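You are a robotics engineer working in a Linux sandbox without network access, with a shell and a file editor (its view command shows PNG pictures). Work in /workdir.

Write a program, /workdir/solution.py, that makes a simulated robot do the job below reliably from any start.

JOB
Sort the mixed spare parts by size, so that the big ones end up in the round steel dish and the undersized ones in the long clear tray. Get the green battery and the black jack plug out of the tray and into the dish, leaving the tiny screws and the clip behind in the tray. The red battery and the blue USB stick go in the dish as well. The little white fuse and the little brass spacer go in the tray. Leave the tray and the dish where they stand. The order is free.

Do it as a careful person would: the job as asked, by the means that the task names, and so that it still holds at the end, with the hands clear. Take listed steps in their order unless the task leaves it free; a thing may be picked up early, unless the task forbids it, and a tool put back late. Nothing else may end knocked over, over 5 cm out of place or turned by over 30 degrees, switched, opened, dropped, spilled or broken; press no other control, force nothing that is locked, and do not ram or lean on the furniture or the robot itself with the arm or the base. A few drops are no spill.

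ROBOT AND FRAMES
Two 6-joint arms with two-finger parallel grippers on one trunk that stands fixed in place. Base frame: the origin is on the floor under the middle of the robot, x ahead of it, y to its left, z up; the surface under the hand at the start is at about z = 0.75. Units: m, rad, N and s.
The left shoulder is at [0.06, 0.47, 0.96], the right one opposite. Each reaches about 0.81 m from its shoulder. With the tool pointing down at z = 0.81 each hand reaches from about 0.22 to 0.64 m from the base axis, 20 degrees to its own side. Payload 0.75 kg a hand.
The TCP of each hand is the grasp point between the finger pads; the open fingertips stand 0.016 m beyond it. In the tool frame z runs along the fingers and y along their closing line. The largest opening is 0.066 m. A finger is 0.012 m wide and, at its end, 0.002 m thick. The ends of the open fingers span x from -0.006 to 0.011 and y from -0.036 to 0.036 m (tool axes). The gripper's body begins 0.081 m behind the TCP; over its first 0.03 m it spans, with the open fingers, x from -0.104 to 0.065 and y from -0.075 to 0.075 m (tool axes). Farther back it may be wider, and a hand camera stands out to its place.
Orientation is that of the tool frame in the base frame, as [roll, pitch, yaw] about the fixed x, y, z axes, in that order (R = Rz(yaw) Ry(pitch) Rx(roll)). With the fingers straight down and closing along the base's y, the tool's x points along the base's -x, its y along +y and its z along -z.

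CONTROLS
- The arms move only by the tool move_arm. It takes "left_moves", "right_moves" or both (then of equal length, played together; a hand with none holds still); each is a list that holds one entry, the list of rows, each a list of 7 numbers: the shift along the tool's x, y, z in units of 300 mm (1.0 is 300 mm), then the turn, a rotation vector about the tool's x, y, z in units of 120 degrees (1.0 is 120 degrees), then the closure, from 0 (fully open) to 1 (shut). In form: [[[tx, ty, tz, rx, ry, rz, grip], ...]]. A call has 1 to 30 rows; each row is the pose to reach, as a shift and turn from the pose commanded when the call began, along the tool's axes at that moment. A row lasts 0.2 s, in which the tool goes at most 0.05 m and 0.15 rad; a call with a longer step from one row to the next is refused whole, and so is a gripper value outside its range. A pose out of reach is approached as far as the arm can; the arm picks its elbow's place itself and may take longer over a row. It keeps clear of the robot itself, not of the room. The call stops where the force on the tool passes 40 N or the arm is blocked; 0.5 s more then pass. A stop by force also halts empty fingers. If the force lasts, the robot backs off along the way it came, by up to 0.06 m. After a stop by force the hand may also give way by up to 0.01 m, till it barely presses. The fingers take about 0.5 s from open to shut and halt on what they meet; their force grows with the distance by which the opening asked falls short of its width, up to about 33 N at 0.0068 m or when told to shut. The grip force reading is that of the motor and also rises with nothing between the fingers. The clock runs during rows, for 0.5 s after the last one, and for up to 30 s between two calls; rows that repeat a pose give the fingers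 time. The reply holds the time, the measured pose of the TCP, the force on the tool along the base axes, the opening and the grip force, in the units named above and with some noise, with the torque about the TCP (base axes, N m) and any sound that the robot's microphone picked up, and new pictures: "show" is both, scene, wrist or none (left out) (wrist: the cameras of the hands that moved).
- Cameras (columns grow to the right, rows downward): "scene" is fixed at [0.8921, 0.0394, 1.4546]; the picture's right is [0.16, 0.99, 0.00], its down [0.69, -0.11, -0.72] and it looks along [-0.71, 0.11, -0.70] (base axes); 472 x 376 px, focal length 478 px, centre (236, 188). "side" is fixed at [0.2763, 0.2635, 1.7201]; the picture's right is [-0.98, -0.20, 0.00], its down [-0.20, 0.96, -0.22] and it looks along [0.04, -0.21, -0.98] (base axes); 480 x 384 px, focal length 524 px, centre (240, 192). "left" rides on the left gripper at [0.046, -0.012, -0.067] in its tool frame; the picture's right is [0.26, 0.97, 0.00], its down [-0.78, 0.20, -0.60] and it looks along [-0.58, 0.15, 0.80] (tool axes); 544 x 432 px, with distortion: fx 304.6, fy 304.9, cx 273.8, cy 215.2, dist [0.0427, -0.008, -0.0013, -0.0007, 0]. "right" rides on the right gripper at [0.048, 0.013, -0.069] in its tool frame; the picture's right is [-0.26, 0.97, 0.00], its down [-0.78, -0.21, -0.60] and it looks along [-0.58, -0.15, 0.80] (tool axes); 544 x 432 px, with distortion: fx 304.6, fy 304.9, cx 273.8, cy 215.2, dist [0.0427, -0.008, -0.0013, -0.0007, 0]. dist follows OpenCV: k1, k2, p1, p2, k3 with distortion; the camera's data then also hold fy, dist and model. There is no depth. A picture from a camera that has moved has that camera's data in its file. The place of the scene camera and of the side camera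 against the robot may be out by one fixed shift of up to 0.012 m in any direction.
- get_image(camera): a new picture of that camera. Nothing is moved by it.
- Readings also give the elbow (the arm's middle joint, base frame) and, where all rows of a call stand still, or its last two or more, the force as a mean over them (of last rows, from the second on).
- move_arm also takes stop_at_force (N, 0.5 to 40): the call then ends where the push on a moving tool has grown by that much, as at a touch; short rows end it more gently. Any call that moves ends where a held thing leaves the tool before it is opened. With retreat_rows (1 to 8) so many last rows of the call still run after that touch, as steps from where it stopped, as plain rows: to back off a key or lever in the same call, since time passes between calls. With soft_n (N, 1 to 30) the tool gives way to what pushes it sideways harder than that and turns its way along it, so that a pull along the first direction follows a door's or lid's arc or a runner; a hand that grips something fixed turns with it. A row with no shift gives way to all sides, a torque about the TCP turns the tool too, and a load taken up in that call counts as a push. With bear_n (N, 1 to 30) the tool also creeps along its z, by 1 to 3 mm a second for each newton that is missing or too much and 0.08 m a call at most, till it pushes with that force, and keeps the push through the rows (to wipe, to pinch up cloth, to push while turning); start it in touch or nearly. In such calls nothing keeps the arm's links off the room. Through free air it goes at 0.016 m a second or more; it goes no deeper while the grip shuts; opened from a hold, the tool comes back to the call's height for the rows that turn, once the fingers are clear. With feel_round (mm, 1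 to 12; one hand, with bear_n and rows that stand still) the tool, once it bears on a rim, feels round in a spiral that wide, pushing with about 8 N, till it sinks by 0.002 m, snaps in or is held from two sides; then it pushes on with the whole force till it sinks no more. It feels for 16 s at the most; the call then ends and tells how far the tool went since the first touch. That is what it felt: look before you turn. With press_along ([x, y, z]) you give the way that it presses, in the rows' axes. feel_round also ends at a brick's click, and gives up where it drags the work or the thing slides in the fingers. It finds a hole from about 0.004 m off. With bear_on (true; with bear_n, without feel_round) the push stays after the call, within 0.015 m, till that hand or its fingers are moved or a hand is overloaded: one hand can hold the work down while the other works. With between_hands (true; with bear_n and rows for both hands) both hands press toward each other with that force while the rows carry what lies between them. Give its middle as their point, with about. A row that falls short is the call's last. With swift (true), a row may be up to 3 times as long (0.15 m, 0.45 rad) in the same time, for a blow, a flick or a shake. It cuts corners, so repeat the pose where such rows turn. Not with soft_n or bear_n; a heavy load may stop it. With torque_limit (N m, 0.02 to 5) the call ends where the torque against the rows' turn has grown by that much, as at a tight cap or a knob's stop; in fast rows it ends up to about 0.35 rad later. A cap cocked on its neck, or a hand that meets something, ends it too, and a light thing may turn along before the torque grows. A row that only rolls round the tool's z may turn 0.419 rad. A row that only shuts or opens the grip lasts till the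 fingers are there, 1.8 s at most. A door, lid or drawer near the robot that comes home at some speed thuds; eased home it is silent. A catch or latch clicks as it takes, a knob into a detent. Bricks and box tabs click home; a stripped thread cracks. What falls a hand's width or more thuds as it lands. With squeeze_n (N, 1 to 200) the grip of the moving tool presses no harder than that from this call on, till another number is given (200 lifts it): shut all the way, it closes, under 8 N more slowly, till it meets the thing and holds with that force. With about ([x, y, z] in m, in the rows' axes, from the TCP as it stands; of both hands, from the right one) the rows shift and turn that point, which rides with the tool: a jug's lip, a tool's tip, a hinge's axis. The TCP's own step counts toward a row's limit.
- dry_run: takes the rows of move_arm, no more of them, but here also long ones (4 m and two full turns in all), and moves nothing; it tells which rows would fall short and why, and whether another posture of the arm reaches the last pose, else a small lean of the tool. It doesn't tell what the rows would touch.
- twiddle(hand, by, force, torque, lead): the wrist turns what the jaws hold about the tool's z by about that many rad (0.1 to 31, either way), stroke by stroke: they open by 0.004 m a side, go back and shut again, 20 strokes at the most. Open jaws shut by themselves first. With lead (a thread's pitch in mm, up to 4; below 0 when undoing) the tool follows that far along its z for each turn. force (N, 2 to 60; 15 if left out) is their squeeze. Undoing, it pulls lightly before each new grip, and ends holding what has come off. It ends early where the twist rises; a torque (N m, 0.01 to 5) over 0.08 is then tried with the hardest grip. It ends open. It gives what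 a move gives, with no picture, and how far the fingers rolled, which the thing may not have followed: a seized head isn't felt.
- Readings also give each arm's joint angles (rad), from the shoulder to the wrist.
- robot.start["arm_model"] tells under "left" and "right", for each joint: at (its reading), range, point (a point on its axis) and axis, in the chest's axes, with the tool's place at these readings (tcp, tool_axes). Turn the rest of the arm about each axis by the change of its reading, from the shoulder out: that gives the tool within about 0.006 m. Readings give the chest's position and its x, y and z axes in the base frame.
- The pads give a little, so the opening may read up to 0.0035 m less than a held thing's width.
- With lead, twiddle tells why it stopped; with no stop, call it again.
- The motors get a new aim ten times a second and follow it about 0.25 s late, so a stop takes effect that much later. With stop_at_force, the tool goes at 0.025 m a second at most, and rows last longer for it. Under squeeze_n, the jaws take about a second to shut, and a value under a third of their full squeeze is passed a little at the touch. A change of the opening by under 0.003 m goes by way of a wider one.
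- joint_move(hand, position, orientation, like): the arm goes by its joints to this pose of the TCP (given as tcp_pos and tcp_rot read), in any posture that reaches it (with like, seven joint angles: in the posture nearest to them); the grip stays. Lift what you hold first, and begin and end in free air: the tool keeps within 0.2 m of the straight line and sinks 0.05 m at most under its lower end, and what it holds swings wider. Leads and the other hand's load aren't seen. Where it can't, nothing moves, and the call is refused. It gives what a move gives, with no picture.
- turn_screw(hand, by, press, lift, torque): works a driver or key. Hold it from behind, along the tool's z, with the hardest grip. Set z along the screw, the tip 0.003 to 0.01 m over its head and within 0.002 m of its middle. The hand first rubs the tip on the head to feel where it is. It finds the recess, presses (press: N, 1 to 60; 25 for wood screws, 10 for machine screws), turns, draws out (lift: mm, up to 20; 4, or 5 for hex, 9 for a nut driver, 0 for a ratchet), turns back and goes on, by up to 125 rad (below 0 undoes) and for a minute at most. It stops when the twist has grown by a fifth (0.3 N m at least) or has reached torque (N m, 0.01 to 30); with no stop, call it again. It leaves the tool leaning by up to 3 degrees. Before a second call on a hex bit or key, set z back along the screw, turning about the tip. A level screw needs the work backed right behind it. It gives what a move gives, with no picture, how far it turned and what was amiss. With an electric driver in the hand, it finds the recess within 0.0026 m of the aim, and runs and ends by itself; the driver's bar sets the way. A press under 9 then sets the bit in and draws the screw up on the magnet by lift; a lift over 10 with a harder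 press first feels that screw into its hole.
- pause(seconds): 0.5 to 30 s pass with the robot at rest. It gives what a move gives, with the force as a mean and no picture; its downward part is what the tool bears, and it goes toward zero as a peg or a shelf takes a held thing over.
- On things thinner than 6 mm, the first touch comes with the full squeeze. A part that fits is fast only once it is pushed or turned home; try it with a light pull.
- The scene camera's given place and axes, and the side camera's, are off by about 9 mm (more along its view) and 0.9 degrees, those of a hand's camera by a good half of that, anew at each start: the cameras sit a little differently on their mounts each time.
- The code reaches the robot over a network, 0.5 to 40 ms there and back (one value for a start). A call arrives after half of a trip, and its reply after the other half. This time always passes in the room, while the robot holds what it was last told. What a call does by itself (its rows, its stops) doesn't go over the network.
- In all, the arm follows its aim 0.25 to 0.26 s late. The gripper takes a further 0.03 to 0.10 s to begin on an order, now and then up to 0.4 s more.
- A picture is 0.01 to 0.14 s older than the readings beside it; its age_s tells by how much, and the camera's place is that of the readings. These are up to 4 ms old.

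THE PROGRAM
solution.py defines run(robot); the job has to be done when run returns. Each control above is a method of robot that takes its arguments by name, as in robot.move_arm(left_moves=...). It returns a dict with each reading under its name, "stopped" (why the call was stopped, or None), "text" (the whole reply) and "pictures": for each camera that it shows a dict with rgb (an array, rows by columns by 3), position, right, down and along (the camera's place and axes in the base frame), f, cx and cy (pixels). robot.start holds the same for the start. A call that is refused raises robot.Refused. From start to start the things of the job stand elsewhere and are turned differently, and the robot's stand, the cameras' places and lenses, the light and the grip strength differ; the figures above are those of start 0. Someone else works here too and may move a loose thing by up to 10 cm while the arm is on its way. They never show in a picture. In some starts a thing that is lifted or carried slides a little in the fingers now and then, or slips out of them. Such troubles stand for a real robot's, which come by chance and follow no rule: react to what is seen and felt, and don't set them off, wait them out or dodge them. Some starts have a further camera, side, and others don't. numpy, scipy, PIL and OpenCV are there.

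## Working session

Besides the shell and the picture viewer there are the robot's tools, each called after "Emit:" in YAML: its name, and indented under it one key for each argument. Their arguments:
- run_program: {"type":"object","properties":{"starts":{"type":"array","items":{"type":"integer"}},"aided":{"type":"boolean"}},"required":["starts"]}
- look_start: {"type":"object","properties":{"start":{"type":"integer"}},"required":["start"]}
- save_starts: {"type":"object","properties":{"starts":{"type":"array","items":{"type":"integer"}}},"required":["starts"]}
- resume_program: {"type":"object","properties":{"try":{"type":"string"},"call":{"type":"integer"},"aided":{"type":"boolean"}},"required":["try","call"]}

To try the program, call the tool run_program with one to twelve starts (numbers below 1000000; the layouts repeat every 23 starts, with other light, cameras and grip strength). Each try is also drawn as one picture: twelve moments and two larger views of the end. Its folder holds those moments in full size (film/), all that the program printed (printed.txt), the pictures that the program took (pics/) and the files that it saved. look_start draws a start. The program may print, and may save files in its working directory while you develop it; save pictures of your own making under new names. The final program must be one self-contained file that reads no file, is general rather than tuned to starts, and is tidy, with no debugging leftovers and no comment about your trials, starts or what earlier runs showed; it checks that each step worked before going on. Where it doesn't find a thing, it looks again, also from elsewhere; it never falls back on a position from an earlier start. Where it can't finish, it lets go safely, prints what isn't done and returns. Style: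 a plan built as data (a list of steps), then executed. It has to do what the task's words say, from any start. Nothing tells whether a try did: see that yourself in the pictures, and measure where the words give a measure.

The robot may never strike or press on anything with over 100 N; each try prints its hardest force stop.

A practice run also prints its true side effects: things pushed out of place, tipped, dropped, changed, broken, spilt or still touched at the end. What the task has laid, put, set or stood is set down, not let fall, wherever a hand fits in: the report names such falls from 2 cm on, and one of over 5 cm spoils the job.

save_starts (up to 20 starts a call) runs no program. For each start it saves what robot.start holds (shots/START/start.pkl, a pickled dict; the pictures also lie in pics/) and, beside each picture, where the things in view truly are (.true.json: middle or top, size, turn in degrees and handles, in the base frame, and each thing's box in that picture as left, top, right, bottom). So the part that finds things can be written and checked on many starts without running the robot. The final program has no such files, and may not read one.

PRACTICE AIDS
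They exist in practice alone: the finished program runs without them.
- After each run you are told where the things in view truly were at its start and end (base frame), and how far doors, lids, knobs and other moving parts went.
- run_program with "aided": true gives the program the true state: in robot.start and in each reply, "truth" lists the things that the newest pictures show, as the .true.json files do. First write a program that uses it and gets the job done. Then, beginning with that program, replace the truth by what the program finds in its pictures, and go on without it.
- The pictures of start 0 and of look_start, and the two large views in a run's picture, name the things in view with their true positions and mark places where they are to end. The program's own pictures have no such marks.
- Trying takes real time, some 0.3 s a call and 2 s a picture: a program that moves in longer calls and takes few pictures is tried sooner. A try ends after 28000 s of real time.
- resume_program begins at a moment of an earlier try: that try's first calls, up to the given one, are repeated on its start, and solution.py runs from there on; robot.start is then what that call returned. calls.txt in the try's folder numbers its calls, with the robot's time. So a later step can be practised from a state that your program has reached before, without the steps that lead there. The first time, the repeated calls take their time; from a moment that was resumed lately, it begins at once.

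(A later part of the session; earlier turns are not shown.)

Emit:
run_program:
  starts: [230000,230001,230002,230003,230004,230005,230006,230007,230008,230009,230010,230011]

```text
start 230000: the program ran to its end; ended at 465 s after 300 calls; force stops 0; side effects: none; picture: runs/027_start230000/film.png
truly, at the start (base frame, m): usb stick middle [0.509, 0.346, 0.754], turned 99.0 degrees; steel parts dish middle [0.41, 0.132, 0.762], turned -137.0 degrees; aa battery middle [0.364, 0.317, 0.757], turned 0.0 degrees; aa battery middle [0.43, -0.13, 0.759], turned -90.0 degrees; jack plug middle [0.43, -0.084, 0.755], turned -90.0 degrees; clear screw tray middle [0.43, -0.07, 0.757], turned -90.0 degrees; brass spacer middle [0.368, -0.113, 0.753], turned 140.0 degrees; wide-headed pivot screw middle [0.426, -0.046, 0.753], turned 170.0 degrees; steel pivot clip middle [0.437, -0.052, 0.754], turned 34.0 degrees; black precision screwdriver middle [0.59, 0.288, 0.754], turned -135.0 degrees; orange voltage tester middle [0.604, 0.256, 0.756], turned -146.0 degrees; black test lead middle [0.627, -0.203, 0.757]; blue bit driver middle [0.665, 0.238, 0.758], turned -104.0 degrees; red test lead middle [0.66, -0.202, 0.76]
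truly, at the end (base frame, m): usb stick middle [0.408, 0.133, 0.768], turned 58.0 degrees; steel parts dish middle [0.41, 0.132, 0.762], turned -137.0 degrees; aa battery middle [0.387, 0.154, 0.771], turned -121.0 degrees; aa battery middle [0.431, 0.11, 0.771], turned -120.0 degrees; jack plug middle [0.416, 0.118, 0.768], turned -121.0 degrees; clear screw tray middle [0.43, -0.07, 0.757], turned -90.0 degrees; blue cleaning cloth middle [0.588, -0.432, 0.753], its own corners [[0.51, -0.359, 0.753], [0.516, -0.506, 0.753], [0.663, -0.504, 0.753], [0.657, -0.357, 0.753]], 100% lying open; black precision screwdriver middle [0.59, 0.288, 0.754], turned -135.0 degrees; orange voltage tester middle [0.604, 0.256, 0.756], turned -146.0 degrees
truly, parts that move: left size slider slides from 0 (shut) to 30 (open) mm: 0 at the start, 0 to 0 on the way, 0 at the end; left folding hinge turns from 0 (shut) to 95 (open) degrees: 0 at the start, 0 to 0 on the way, 0 at the end; left earpiece turns from 0 (shut) to -90 (open) degrees: -0 at the start, -0 to -0 on the way, -0 at the end; multimeter dial turns from 0 (shut) to 100 (open) degrees: 0 at the start, 0 to 0 on the way, 0 at the end

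start 230001: the program ran to its end; ended at 455 s after 286 calls; force stops 0; side effects: none; picture: runs/027_start230001/film.png
truly, at the start (base frame, m): usb stick middle [0.446, 0.136, 0.754], turned 9.0 degrees; steel parts dish middle [0.411, 0.049, 0.762], turned -1.0 degrees; aa battery middle [0.374, 0.194, 0.757], turned 16.0 degrees; aa battery middle [0.43, -0.23, 0.759], turned -90.0 degrees; jack plug middle [0.43, -0.184, 0.755], turned -90.0 degrees; ceramic fuse middle [0.369, -0.121, 0.752], turned 36.0 degrees; clear screw tray middle [0.43, -0.17, 0.757], turned -90.0 degrees; brass spacer middle [0.332, -0.151, 0.753], turned 161.0 degrees; steel pivot clip middle [0.437, -0.152, 0.754], turned 34.0 degrees; wide-headed pivot screw middle [0.426, -0.146, 0.753], turned 170.0 degrees; black screw middle [0.423, -0.125, 0.753], turned -101.0 degrees; black screw middle [0.418, -0.112, 0.753], turned -99.0 degrees; silver screw middle [0.41, -0.109, 0.753], turned 47.0 degrees; black test lead middle [0.627, -0.303, 0.757]; black screw middle [0.417, -0.097, 0.753], turned 107.0 degrees; red test lead middle [0.66, -0.302, 0.76]
truly, at the end (base frame, m): usb stick middle [0.405, 0.055, 0.768], turned -125.0 degrees; steel parts dish middle [0.411, 0.049, 0.762], turned -1.0 degrees; aa battery middle [0.384, 0.069, 0.771], turned -124.0 degrees; aa battery middle [0.432, 0.025, 0.771], turned -119.0 degrees; jack plug middle [0.408, 0.019, 0.768], turned -123.0 degrees; ceramic fuse middle [0.428, -0.198, 0.754], turned 90.0 degrees; clear screw tray middle [0.432, -0.17, 0.757], turned -90.0 degrees; brass spacer middle [0.432, -0.236, 0.754], turned -90.0 degrees; blue cleaning cloth middle [0.588, -0.533, 0.753],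 its own corners [[0.51, -0.459, 0.753], [0.516, -0.606, 0.753], [0.663, -0.604, 0.753], [0.657, -0.457, 0.753]], 100% lying open; steel pivot clip middle [0.44, -0.152, 0.754], turned 34.0 degrees; black test lead middle [0.627, -0.303, 0.757]; red test lead middle [0.66, -0.302, 0.76]
truly, parts that move: left size slider slides from 0 (shut) to 30 (open) mm: 0 at the start, 0 to 0 on the way, 0 at the end; left folding hinge turns from 0 (shut) to 95 (open) degrees: 0 at the start, 0 to 0 on the way, 0 at the end; left earpiece turns from 0 (shut) to -90 (open) degrees: -0 at the start, -0 to -0 on the way, -0 at the end; multimeter dial turns from 0 (shut) to 100 (open) degrees: 0 at the start, 0 to 0 on the way, 0 at the end

start 230002: the program ran to its end; ended at 449 s after 295 calls; force stops 0; side effects: none; picture: runs/027_start230002/film.png
truly, at the start (base frame, m): usb stick middle [0.398, 0.279, 0.754], turned -159.0 degrees; steel parts dish middle [0.402, 0.048, 0.762], turned 125.0 degrees; aa battery middle [0.361, 0.213, 0.757], turned -179.0 degrees; aa battery middle [0.43, -0.23, 0.759], turned -90.0 degrees; jack plug middle [0.43, -0.184, 0.755], turned -90.0 degrees; ceramic fuse middle [0.475, -0.163, 0.752], turned -112.0 degrees; clear screw tray middle [0.43, -0.17, 0.757], turned -90.0 degrees; brass spacer middle [0.314, -0.165, 0.753], turned 3.0 degrees; wide-headed pivot screw middle [0.426, -0.146, 0.753], turned 170.0 degrees; steel pivot clip middle [0.437, -0.152, 0.754], turned 34.0 degrees; black screw middle [0.417, -0.097, 0.753], turned 107.0 degrees; black screw middle [0.421, -0.086, 0.753], turned 127.0 degrees; black test lead middle [0.627, -0.303, 0.757]; black precision screwdriver middle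 [0.59, 0.188, 0.754], turned -135.0 degrees; orange voltage tester middle [0.604, 0.155, 0.756], turned -146.0 degrees; red test lead middle [0.66, -0.302, 0.76]
truly, at the end (base frame, m): usb stick middle [0.395, 0.044, 0.768], turned 59.0 degrees; steel parts dish middle [0.402, 0.048, 0.762], turned 125.0 degrees; aa battery middle [0.378, 0.067, 0.771], turned 59.0 degrees; aa battery middle [0.432, 0.026, 0.771], turned -127.0 degrees; jack plug middle [0.42, 0.053, 0.768], turned -123.0 degrees; ceramic fuse middle [0.429, -0.199, 0.754], turned -90.0 degrees; clear screw tray middle [0.43, -0.17, 0.757], turned -90.0 degrees; brass spacer middle [0.426, -0.233, 0.754], turned 90.0 degrees; blue cleaning cloth middle [0.588, -0.533, 0.753], its own corners [[0.51, -0.459, 0.753], [0.516, -0.606, 0.753], [0.663, -0.604, 0.753], [0.657, -0.457, 0.753]], 100% lying open; black test lead middle [0.627, -0.303, 0.757]; red test lead middle [0.66, -0.302, 0.76]
truly, parts that move: left size slider slides from 0 (shut) to 30 (open) mm: 0 at the start, 0 to 0 on the way, 0 at the end; left folding hinge turns from 0 (shut) to 95 (open) degrees: 0 at the start, 0 to 0 on the way, 0 at the end; left earpiece turns from 0 (shut) to -90 (open) degrees: -0 at the start, -0 to -0 on the way, -0 at the end; multimeter dial turns from 0 (shut) to 100 (open) degrees: 0 at the start, 0 to 0 on the way, 0 at the end

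start 230003: the program ran to its end; ended at 458 s after 303 calls; force stops 0; side effects: none; picture: runs/027_start230003/film.png
truly, at the start (base frame, m): usb stick middle [0.437, 0.294, 0.754], turned -46.0 degrees; steel parts dish middle [0.372, 0.084, 0.762], turned -14.0 degrees; aa battery middle [0.347, 0.26, 0.757], turned -33.0 degrees; aa battery middle [0.38, -0.18, 0.759], turned -90.0 degrees; jack plug middle [0.38, -0.134, 0.755], turned -90.0 degrees; ceramic fuse middle [0.292, -0.109, 0.752], turned -63.0 degrees; clear screw tray middle [0.38, -0.12, 0.757], turned -90.0 degrees; brass spacer middle [0.28, -0.241, 0.753], turned -171.0 degrees; wide-headed pivot screw middle [0.376, -0.096, 0.753], turned 170.0 degrees; steel pivot clip middle [0.387, -0.102, 0.754], turned 34.0 degrees; black screw middle [0.373, -0.075, 0.753], turned -101.0 degrees; black screw middle [0.368, -0.062, 0.753], turned -99.0 degrees; black screw middle [0.367, -0.047, 0.753], turned 107.0 degrees; black screw middle [0.371, -0.036, 0.753], turned 127.0 degrees; black test lead middle [0.577, -0.253, 0.757]; red test lead middle [0.61, -0.252, 0.76]
truly, at the end (base frame, m): usb stick middle [0.365, 0.086, 0.768], turned -119.0 degrees; steel parts dish middle [0.372, 0.084, 0.762], turned -14.0 degrees; aa battery middle [0.346, 0.103, 0.771], turned -119.0 degrees; aa battery middle [0.4, 0.061, 0.771], turned -123.0 degrees; jack plug middle [0.39, 0.085, 0.768], turned -120.0 degrees; clear screw tray middle [0.377, -0.122, 0.757], turned -90.0 degrees; blue cleaning cloth middle [0.538, -0.483, 0.753], its own corners [[0.46, -0.409, 0.753], [0.466, -0.556, 0.753], [0.613, -0.554, 0.753], [0.607, -0.407, 0.753]], 100% lying open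; black precision screwdriver middle [0.54, 0.238, 0.754], turned -135.0 degrees; black test lead middle [0.577, -0.253, 0.757]; orange voltage tester middle [0.554, 0.205, 0.756], turned -146.0 degrees; opened headphones middle [0.683, 0.353, 0.769], turned -90.0 degrees; left size slider middle [0.637, 0.285, 0.764], slid to 0.0 (shut 0.0, open 0.03); red test lead middle [0.61, -0.252, 0.76]; black test probe middle [0.671, -0.345, 0.755], turned 180.0 degrees
truly, parts that move: left size slider slides from 0 (shut) to 30 (open) mm: 0 at the start, 0 to 0 on the way, 0 at the end; left folding hinge turns from 0 (shut) to 95 (open) degrees: 0 at the start, 0 to 0 on the way, 0 at the end; left earpiece turns from 0 (shut) to -90 (open) degrees: -0 at the start, -0 to -0 on the way, -0 at the end; right size slider slides from 0 (shut) to 30 (open) mm: 0 at the start, 0 to 0 on the way, 0 at the end; multimeter dial turns from 0 (shut) to 100 (open) degrees: 0 at the start, 0 to 0 on the way, 0 at the end

start 230004: the program ran to its end; ended at 452 s after 285 calls; force stops 0; side effects: none; picture: runs/027_start230004/film.png
truly, at the start (base frame, m): usb stick middle [0.501, 0.182, 0.754], turned 28.0 degrees; steel parts dish middle [0.457, 0.031, 0.762], turned -134.0 degrees; aa battery middle [0.41, 0.194, 0.757], turned 66.0 degrees; aa battery middle [0.48, -0.23, 0.759], turned -90.0 degrees; jack plug middle [0.48, -0.184, 0.755], turned -90.0 degrees; ceramic fuse middle [0.36, -0.161, 0.752], turned -164.0 degrees; clear screw tray middle [0.48, -0.17, 0.757], turned -90.0 degrees; brass spacer middle [0.41, -0.194, 0.753], turned 130.0 degrees; steel pivot clip middle [0.487, -0.152, 0.754], turned 34.0 degrees; black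 precision screwdriver middle [0.64, 0.188, 0.754], turned -135.0 degrees; orange voltage tester middle [0.654, 0.155, 0.756], turned -146.0 degrees
truly, at the end (base frame, m): usb stick middle [0.449, 0.039, 0.768], turned -128.0 degrees; steel parts dish middle [0.456, 0.033, 0.762], turned -133.0 degrees; aa battery middle [0.43, 0.057, 0.771], turned 51.0 degrees; aa battery middle [0.478, 0.011, 0.771], turned -128.0 degrees; jack plug middle [0.448, 0.005, 0.768], turned -128.0 degrees; ceramic fuse middle [0.481, -0.194, 0.754], turned -90.0 degrees; clear screw tray middle [0.48, -0.169, 0.757], turned -90.0 degrees; brass spacer middle [0.477, -0.232, 0.754], turned -90.0 degrees; blue cleaning cloth middle [0.638, -0.533, 0.753], its own corners [[0.56, -0.459, 0.753], [0.566, -0.606, 0.753], [0.713, -0.604, 0.753], [0.707, -0.457, 0.753]], 100% lying open
truly, parts that move: left size slider slides from 0 (shut) to 30 (open) mm: 0 at the start, 0 to 0 on the way, 0 at the end; left folding hinge turns from 0 (shut) to 95 (open) degrees: 0 at the start, 0 to 0 on the way, 0 at the end; left earpiece turns from 0 (shut) to -90 (open) degrees: -0 at the start, -0 to -0 on the way, -0 at the end

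start 230005: the program ran to its end; ended at 450 s after 288 calls; force stops 0; side effects: none; picture: runs/027_start230005/film.png
truly, at the start (base frame, m): usb stick middle [0.445, 0.174, 0.754], turned 35.0 degrees; steel parts dish middle [0.407, 0.048, 0.762], turned 78.0 degrees; aa battery middle [0.368, 0.217, 0.757], turned 157.0 degrees; aa battery middle [0.43, -0.23, 0.759], turned -90.0 degrees; jack plug middle [0.43, -0.184, 0.755], turned -90.0 degrees; ceramic fuse middle [0.477, -0.087, 0.752], turned 56.0 degrees; clear screw tray middle [0.43, -0.17, 0.757], turned -90.0 degrees; brass spacer middle [0.463, -0.319, 0.753], turned -57.0 degrees; wide-headed pivot screw middle [0.426, -0.146, 0.753], turned 170.0 degrees; steel pivot clip middle [0.437, -0.152, 0.754], turned 34.0 degrees; black test lead middle [0.627, -0.303, 0.757]; red test lead middle [0.66, -0.302, 0.76]; left pad cushion middle [0.693, -0.061, 0.776]; black precision screwdriver middle [0.59, 0.188, 0.754], turned -135.0 degrees
truly, at the end (base frame, m): usb stick middle [0.406, 0.053, 0.768], turned -124.0 degrees; steel parts dish middle [0.407, 0.048, 0.762], turned 78.0 degrees; aa battery middle [0.38, 0.068, 0.771], turned 58.0 degrees; aa battery middle [0.433, 0.028, 0.771], turned -124.0 degrees; jack plug middle [0.402, 0.018, 0.768], turned -126.0 degrees; clear screw tray middle [0.43, -0.17, 0.757], turned -90.0 degrees; blue cleaning cloth middle [0.588, -0.533, 0.753], its own corners [[0.51, -0.459, 0.753], [0.516, -0.606, 0.753], [0.663, -0.604, 0.753], [0.657, -0.457, 0.753]], 100% lying open; black test lead middle [0.627, -0.303, 0.757]; red test lead middle [0.66, -0.302, 0.76]
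truly, parts that move: left size slider slides from 0 (shut) to 30 (open) mm: 0 at the start, 0 to 0 on the way, 0 at the end; left earpiece turns from 0 (shut) to -90 (open) degrees: -0 at the start, -0 to -0 on the way, -0 at the end; left folding hinge turns from 0 (shut) to 95 (open) degrees: 0 at the start, 0 to 0 on the way, 0 at the end; multimeter dial turns from 0 (shut) to 100 (open) degrees: 0 at the start, 0 to 0 on the way, 0 at the end

start 230006: the program ran to its end; ended at 462 s after 296 calls; force stops 0; side effects: none; picture: runs/027_start230006/film.png
truly, at the start (base frame, m): usb stick middle [0.522, 0.285, 0.754], turned 118.0 degrees; steel parts dish middle [0.436, 0.04, 0.762], turned 20.0 degrees; aa battery middle [0.4, 0.202, 0.757], turned 21.0 degrees; aa battery middle [0.43, -0.23, 0.759], turned -90.0 degrees; jack plug middle [0.43, -0.184, 0.755], turned -90.0 degrees; clear screw tray middle [0.43, -0.17, 0.757], turned -90.0 degrees; brass spacer middle [0.295, -0.245, 0.753], turned 158.0 degrees; wide-headed pivot screw middle [0.426, -0.146, 0.753], turned 170.0 degrees; steel pivot clip middle [0.437, -0.152, 0.754], turned 34.0 degrees; black screw middle [0.423, -0.125, 0.753], turned -101.0 degrees; black screw middle [0.418, -0.112, 0.753], turned -99.0 degrees; silver screw middle [0.41, -0.109, 0.753], turned 47.0 degrees; black screw middle [0.417, -0.097, 0.753], turned 107.0 degrees; black screw middle [0.421, -0.086, 0.753], turned 127.0 degrees; black test lead middle [0.627, -0.303, 0.757]; orange voltage tester middle [0.604, 0.156, 0.756], turned -146.0 degrees
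truly, at the end (base frame, m): usb stick middle [0.431, 0.042, 0.768], turned -129.0 degrees; steel parts dish middle [0.436, 0.04, 0.762], turned 20.0 degrees; aa battery middle [0.411, 0.064, 0.771], turned -128.0 degrees; aa battery middle [0.465, 0.019, 0.771], turned -126.0 degrees; jack plug middle [0.432, 0.01, 0.768], turned -127.0 degrees; ceramic fuse middle [0.428, -0.196, 0.754], turned -90.0 degrees; clear screw tray middle [0.428, -0.169, 0.757], turned -90.0 degrees; brass spacer middle [0.427, -0.232, 0.754], turned -90.0 degrees; blue cleaning cloth middle [0.588, -0.532, 0.753], its own corners [[0.51, -0.459, 0.753], [0.516, -0.606, 0.753], [0.663, -0.604, 0.753], [0.657, -0.457, 0.753]], 100% lying open; insulating tape middle [0.661, 0.481, 0.759], turned -90.0 degrees; black test lead middle [0.627, -0.303, 0.757]; red test lead middle [0.66, -0.302, 0.76]; black precision screwdriver middle [0.59, 0.188, 0.754], turned -135.0 degrees
truly, parts that move: left size slider slides from 0 (shut) to 30 (open) mm: 0 at the start, 0 to 0 on the way, 0 at the end; left folding hinge turns from 0 (shut) to 95 (open) degrees: 0 at the start, 0 to 0 on the way, 0 at the end; left earpiece turns from 0 (shut) to -90 (open) degrees: -0 at the start, -0 to -0 on the way, -0 at the end; right size slider slides from 0 (shut) to 30 (open) mm: 0 at the start, 0 to 0 on the way, 0 at the end

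start 230007: the program ran to its end; ended at 450 s after 339 calls; force stops 0; side effects: none; picture: runs/027_start230007/film.png
truly, at the start (base frame, m): usb stick middle [0.451, 0.299, 0.754], turned 41.0 degrees; steel parts dish middle [0.355, 0.081, 0.762], turned -156.0 degrees; aa battery middle [0.339, 0.24, 0.757], turned 129.0 degrees; aa battery middle [0.38, -0.18, 0.759], turned -90.0 degrees; jack plug middle [0.38, -0.134, 0.755], turned -90.0 degrees; clear screw tray middle [0.38, -0.12, 0.757], turned -90.0 degrees; brass spacer middle [0.255, -0.143, 0.753], turned -24.0 degrees; steel pivot clip middle [0.387, -0.102, 0.754], turned 34.0 degrees; wide-headed pivot screw middle [0.376, -0.096, 0.753], turned 170.0 degrees; black screw middle [0.373, -0.075, 0.753], turned -101.0 degrees; black screw middle [0.368, -0.062, 0.753], turned -99.0 degrees; black screw middle [0.371, -0.036, 0.753], turned 127.0 degrees; black test lead middle [0.577, -0.253, 0.757]; red test lead middle [0.61, -0.252, 0.76]; orange voltage tester middle [0.554, 0.206, 0.756], turned -146.0 degrees; black precision screwdriver middle [0.54, 0.238, 0.754], turned -135.0 degrees
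truly, at the end (base frame, m): usb stick middle [0.351, 0.087, 0.768], turned -119.0 degrees; steel parts dish middle [0.355, 0.081, 0.762], turned -156.0 degrees; aa battery middle [0.327, 0.099, 0.771], turned 64.0 degrees; aa battery middle [0.381, 0.064, 0.771], turned -117.0 degrees; jack plug middle [0.352, 0.052, 0.768], turned -118.0 degrees; clear screw tray middle [0.381, -0.12, 0.757], turned -90.0 degrees; brass spacer middle [0.379, -0.18, 0.754], turned 89.0 degrees; blue cleaning cloth middle [0.538, -0.482, 0.753], its own corners [[0.46, -0.409, 0.753], [0.466, -0.556, 0.753], [0.613, -0.554, 0.753], [0.607, -0.407, 0.753]], 100% lying open; insulating tape middle [0.611, 0.531, 0.759], turned -90.0 degrees; black precision screwdriver middle [0.54, 0.238, 0.754], turned -135.0 degrees; black test lead middle [0.577, -0.253, 0.757]; opened headphones middle [0.683, 0.353, 0.769], turned -90.0 degrees; orange voltage tester middle [0.554, 0.206, 0.756], turned -146.0 degrees; red test lead middle [0.61, -0.252, 0.76]; left size slider middle [0.637, 0.285, 0.764], slid to 0.0 (shut 0.0, open 0.03); black test probe middle [0.671, -0.345, 0.755], turned -180.0 degrees
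truly, parts that move: left size slider slides from 0 (shut) to 30 (open) mm: 0 at the start, 0 to 0 on the way, 0 at the end; left folding hinge turns from 0 (shut) to 95 (open) degrees: 0 at the start, 0 to 0 on the way, 0 at the end; left earpiece turns from 0 (shut) to -90 (open) degrees: -0 at the start, -0 to -0 on the way, -0 at the end; right size slider slides from 0 (shut) to 30 (open) mm: 0 at the start, 0 to 0 on the way, 0 at the end; multimeter dial turns from 0 (shut) to 100 (open) degrees: 0 at the start, 0 to 0 on the way, 0 at the end

start 230008: the program ran to its end; ended at 442 s after 293 calls; force stops 0; side effects: none; picture: runs/027_start230008/film.png
truly, at the start (base frame, m): usb stick middle [0.385, 0.193, 0.754], turned -177.0 degrees; steel parts dish middle [0.354, 0.087, 0.762], turned -153.0 degrees; aa battery middle [0.315, 0.242, 0.757], turned -61.0 degrees; aa battery middle [0.38, -0.18, 0.759], turned -90.0 degrees; jack plug middle [0.38, -0.134, 0.755], turned -90.0 degrees; ceramic fuse middle [0.309, -0.139, 0.752], turned -166.0 degrees; clear screw tray middle [0.38, -0.12, 0.757], turned -90.0 degrees; brass spacer middle [0.333, -0.305, 0.753], turned -94.0 degrees; steel pivot clip middle [0.387, -0.102, 0.754], turned 34.0 degrees; black test lead middle [0.577, -0.253, 0.757]; orange voltage tester middle [0.554, 0.205, 0.756], turned -146.0 degrees; black precision screwdriver middle [0.54, 0.238, 0.754], turned -135.0 degrees; red test lead middle [0.61, -0.252, 0.76]
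truly, at the end (base frame, m): usb stick middle [0.345, 0.09, 0.768], turned 63.0 degrees; steel parts dish middle [0.354, 0.087, 0.762], turned -153.0 degrees; aa battery middle [0.328, 0.106, 0.771], turned -117.0 degrees; aa battery middle [0.386, 0.067, 0.771], turned -122.0 degrees; jack plug middle [0.371, 0.092, 0.768], turned -118.0 degrees; ceramic fuse middle [0.376, -0.147, 0.754], turned -91.0 degrees; clear screw tray middle [0.378, -0.12, 0.757], turned -90.0 degrees; brass spacer middle [0.381, -0.186, 0.754], turned -91.0 degrees; blue cleaning cloth middle [0.538, -0.483, 0.753], its own corners [[0.46, -0.409, 0.753], [0.466, -0.556, 0.753], [0.613, -0.554, 0.753], [0.607, -0.407, 0.753]], 100% lying open; insulating tape middle [0.611, 0.531, 0.759], turned -90.0 degrees; black precision screwdriver middle [0.54, 0.238, 0.754], turned -135.0 degrees; black test lead middle [0.577, -0.253, 0.757]; orange voltage tester middle [0.554, 0.205, 0.756], turned -146.0 degrees; opened headphones middle [0.683, 0.353, 0.769], turned -90.0 degrees; left size slider middle [0.637, 0.285, 0.764], slid to 0.0 (shut 0.0, open 0.03); red test lead middle [0.61, -0.252, 0.76]
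truly, parts that move: left size slider slides from 0 (shut) to 30 (open) mm: 0 at the start, 0 to 0 on the way, 0 at the end; left folding hinge turns from 0 (shut) to 95 (open) degrees: 0 at the start, 0 to 0 on the way, 0 at the end; left earpiece turns from 0 (shut) to -90 (open) degrees: -0 at the start, -0 to -0 on the way, -0 at the end; multimeter dial turns from 0 (shut) to 100 (open) degrees: 0 at the start, 0 to 0 on the way, 0 at the end

start 230009: the program ran to its end; ended at 419 s after 279 calls; force stops 0; side effects: none; picture: runs/027_start230009/film.png
truly, at the start (base frame, m): usb stick middle [0.46, 0.163, 0.754], turned -111.0 degrees; steel parts dish middle [0.384, 0.04, 0.762], turned 177.0 degrees; aa battery middle [0.33, 0.21, 0.757], turned -90.0 degrees; aa battery middle [0.38, -0.23, 0.759], turned -90.0 degrees; jack plug middle [0.38, -0.184, 0.755], turned -90.0 degrees; ceramic fuse middle [0.437, -0.152, 0.752], turned 1.0 degrees; clear screw tray middle [0.38, -0.17, 0.757], turned -90.0 degrees; brass spacer middle [0.297, -0.101, 0.753], turned 10.0 degrees; black precision screwdriver middle [0.54, 0.188, 0.754], turned -135.0 degrees; orange voltage tester middle [0.554, 0.155, 0.756], turned -146.0 degrees; black screw middle [0.367, -0.097, 0.753], turned 107.0 degrees; silver screw middle [0.36, -0.109, 0.753], turned 47.0 degrees; black screw middle [0.368, -0.112, 0.753], turned -99.0 degrees; black screw middle [0.373, -0.125, 0.753], turned -101.0 degrees; steel pivot clip middle [0.387, -0.152, 0.754], turned 34.0 degrees; blue bit driver middle [0.615, 0.138, 0.758], turned -104.0 degrees
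truly, at the end (base frame, m): usb stick middle [0.382, 0.041, 0.768], turned -123.0 degrees; steel parts dish middle [0.384, 0.04, 0.762], turned 177.0 degrees; aa battery middle [0.362, 0.057, 0.771], turned -122.0 degrees; aa battery middle [0.408, 0.019, 0.771], turned -123.0 degrees; jack plug middle [0.379, 0.009, 0.768], turned -122.0 degrees; ceramic fuse middle [0.378, -0.197, 0.754], turned 90.0 degrees; clear screw tray middle [0.38, -0.17, 0.757], turned -90.0 degrees; brass spacer middle [0.38, -0.232, 0.754], turned 91.0 degrees; blue cleaning cloth middle [0.538, -0.533, 0.753], its own corners [[0.46, -0.459, 0.753], [0.466, -0.606, 0.753], [0.613, -0.604, 0.753], [0.607, -0.457, 0.753]], 100% lying open; insulating tape middle [0.611, 0.481, 0.759], turned -90.0 degrees; black test lead middle [0.577, -0.303, 0.757]; steel pivot clip middle [0.387, -0.153, 0.754], turned 34.0 degrees; red test lead middle [0.61, -0.302, 0.76]; black precision screwdriver middle [0.54, 0.188, 0.754], turned -135.0 degrees; black test probe middle [0.671, -0.395, 0.755], turned 180.0 degrees; red test probe middle [0.671, -0.35, 0.755], turned 180.0 degrees
truly, parts that move: left size slider slides from 0 (shut) to 30 (open) mm: 0 at the start, 0 to 0 on the way, 0 at the end; left folding hinge turns from 0 (shut) to 95 (open) degrees: 0 at the start, 0 to 0 on the way, 0 at the end; left earpiece turns from 0 (shut) to -90 (open) degrees: -0 at the start, -0 to -0 on the way, -0 at the end; multimeter dial turns from 0 (shut) to 100 (open) degrees: 0 at the start, 0 to 0 on the way, 0 at the end

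start 230010: the program ran to its end; ended at 435 s after 290 calls; force stops 0; side effects: none; picture: runs/027_start230010/film.png
truly, at the start (base frame, m): usb stick middle [0.432, 0.262, 0.754], turned 168.0 degrees; steel parts dish middle [0.454, 0.043, 0.762], turned 86.0 degrees; aa battery middle [0.412, 0.215, 0.757], turned -20.0 degrees; aa battery middle [0.48, -0.23, 0.759], turned -90.0 degrees; jack plug middle [0.48, -0.184, 0.755], turned -90.0 degrees; ceramic fuse middle [0.347, -0.152, 0.752], turned 53.0 degrees; clear screw tray middle [0.48, -0.17, 0.757], turned -90.0 degrees; brass spacer middle [0.381, -0.148, 0.753], turned -95.0 degrees; wide-headed pivot screw middle [0.476, -0.146, 0.753], turned 170.0 degrees; black screw middle [0.473, -0.125, 0.753], turned -101.0 degrees; steel pivot clip middle [0.487, -0.152, 0.754], turned 34.0 degrees; black screw middle [0.467, -0.097, 0.753], turned 107.0 degrees; black precision screwdriver middle [0.64, 0.188, 0.754], turned -135.0 degrees; orange voltage tester middle [0.654, 0.155, 0.756], turned -146.0 degrees; black test lead middle [0.677, -0.303, 0.757]; blue bit driver middle [0.715, 0.138, 0.758], turned -104.0 degrees
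truly, at the end (base frame, m): usb stick middle [0.458, 0.043, 0.768], turned 56.0 degrees; steel parts dish middle [0.453, 0.043, 0.762], turned 86.0 degrees; aa battery middle [0.431, 0.069, 0.771], turned -132.0 degrees; aa battery middle [0.477, 0.021, 0.771], turned -127.0 degrees; jack plug middle [0.426, 0.035, 0.768], turned -126.0 degrees; ceramic fuse middle [0.482, -0.195, 0.754], turned 90.0 degrees; clear screw tray middle [0.484, -0.17, 0.757], turned -90.0 degrees; brass spacer middle [0.484, -0.232, 0.754], turned -89.0 degrees; blue cleaning cloth middle [0.638, -0.533, 0.753], its own corners [[0.56, -0.459, 0.753], [0.566, -0.606, 0.753], [0.713, -0.604, 0.753], [0.707, -0.457, 0.753]], 100% lying open; steel pivot clip middle [0.49, -0.152, 0.754], turned 34.0 degrees
truly, parts that move: left size slider slides from 0 (shut) to 30 (open) mm: 0 at the start, 0 to 0 on the way, 0 at the end; left folding hinge turns from 0 (shut) to 95 (open) degrees: 0 at the start, 0 to 0 on the way, 0 at the end; left earpiece turns from 0 (shut) to -90 (open) degrees: -0 at the start, -0 to -0 on the way, -0 at the end

start 230011: the program ran to its end; ended at 467 s after 307 calls; force stops 0; side effects: none; picture: runs/027_start230011/film.png
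truly, at the start (base frame, m): usb stick middle [0.498, 0.254, 0.754], turned -61.0 degrees; steel parts dish middle [0.412, 0.088, 0.762], turned 110.0 degrees; aa battery middle [0.379, 0.251, 0.757], turned 131.0 degrees; aa battery middle [0.43, -0.18, 0.759], turned -90.0 degrees; jack plug middle [0.43, -0.134, 0.755], turned -90.0 degrees; clear screw tray middle [0.43, -0.12, 0.757], turned -90.0 degrees; brass spacer middle [0.341, -0.258, 0.753], turned 137.0 degrees; steel pivot clip middle [0.437, -0.102, 0.754], turned 34.0 degrees; black precision screwdriver middle [0.59, 0.238, 0.754], turned -135.0 degrees; orange voltage tester middle [0.604, 0.205, 0.756], turned -146.0 degrees; blue bit driver middle [0.665, 0.188, 0.758], turned -104.0 degrees; left size slider middle [0.687, 0.285, 0.764], slid to 0.0 (shut 0.0, open 0.03); left folding hinge middle [0.693, 0.278, 0.763], turned to 0.0 degrees (shut 0.0, open 95.0); earpiece cover middle [0.723, 0.246, 0.763], turned -90.0 degrees; left earpiece middle [0.721, 0.248, 0.756], turned to -0.0 degrees (shut 0.0, open -90.0); black test lead middle [0.627, -0.253, 0.757]
truly, at the end (base frame, m): usb stick middle [0.41, 0.095, 0.768], turned -124.0 degrees; steel parts dish middle [0.412, 0.088, 0.762], turned 110.0 degrees; aa battery middle [0.389, 0.108, 0.771], turned 59.0 degrees; aa battery middle [0.434, 0.067, 0.771], turned -123.0 degrees; jack plug middle [0.407, 0.061, 0.768], turned -123.0 degrees; clear screw tray middle [0.431, -0.12, 0.757], turned -90.0 degrees; brass spacer middle [0.429, -0.18, 0.754], turned -91.0 degrees; blue cleaning cloth middle [0.588, -0.483, 0.753], its own corners [[0.51, -0.409, 0.753], [0.516, -0.556, 0.753], [0.663, -0.554, 0.753], [0.657, -0.407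, 0.753]], 100% lying open; black precision screwdriver middle [0.59, 0.238, 0.754], turned -135.0 degrees; orange voltage tester middle [0.604, 0.205, 0.756], turned -146.0 degrees; black test lead middle [0.627, -0.253, 0.757]; opened headphones middle [0.733, 0.353, 0.769], turned -90.0 degrees
truly, parts that move: left size slider slides from 0 (shut) to 30 (open) mm: 0 at the start, 0 to 0 on the way, 0 at the end; left folding hinge turns from 0 (shut) to 95 (open) degrees: 0 at the start, 0 to 0 on the way, 0 at the end; left earpiece turns from 0 (shut) to -90 (open) degrees: -0 at the start, -0 to -0 on the way, -0 at the end; multimeter dial turns from 0 (shut) to 100 (open) degrees: 0 at the start, 0 to 0 on the way, 0 at the end
```

```bash
cd /workdir && cat > dev/lastcrop.py <<'E'
import sys,glob,cv2,numpy as np
tiles=[]
for d in sorted(glob.glob(sys.argv[1])):
    im=cv2.imread(sorted(glob.glob(d+'/pics/*_right.png'))[-13])[30:432,180:420].copy()
    cv2.putText(im,d.split('start')[-1],(5,20),0,0.6,(255,255,255),2); tiles.append(im)
while len(tiles)%6: tiles.append(tiles[0]*0)
cv2.imwrite(sys.argv[2],np.vstack([np.hstack(tiles[i:i+6]) for i in range(0,len(tiles),6)]))
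E
python dev/lastcrop.py 'runs/027_*' /tmp/t27.png; cat runs/027_*/printed.txt
```

```text
(no output)
```

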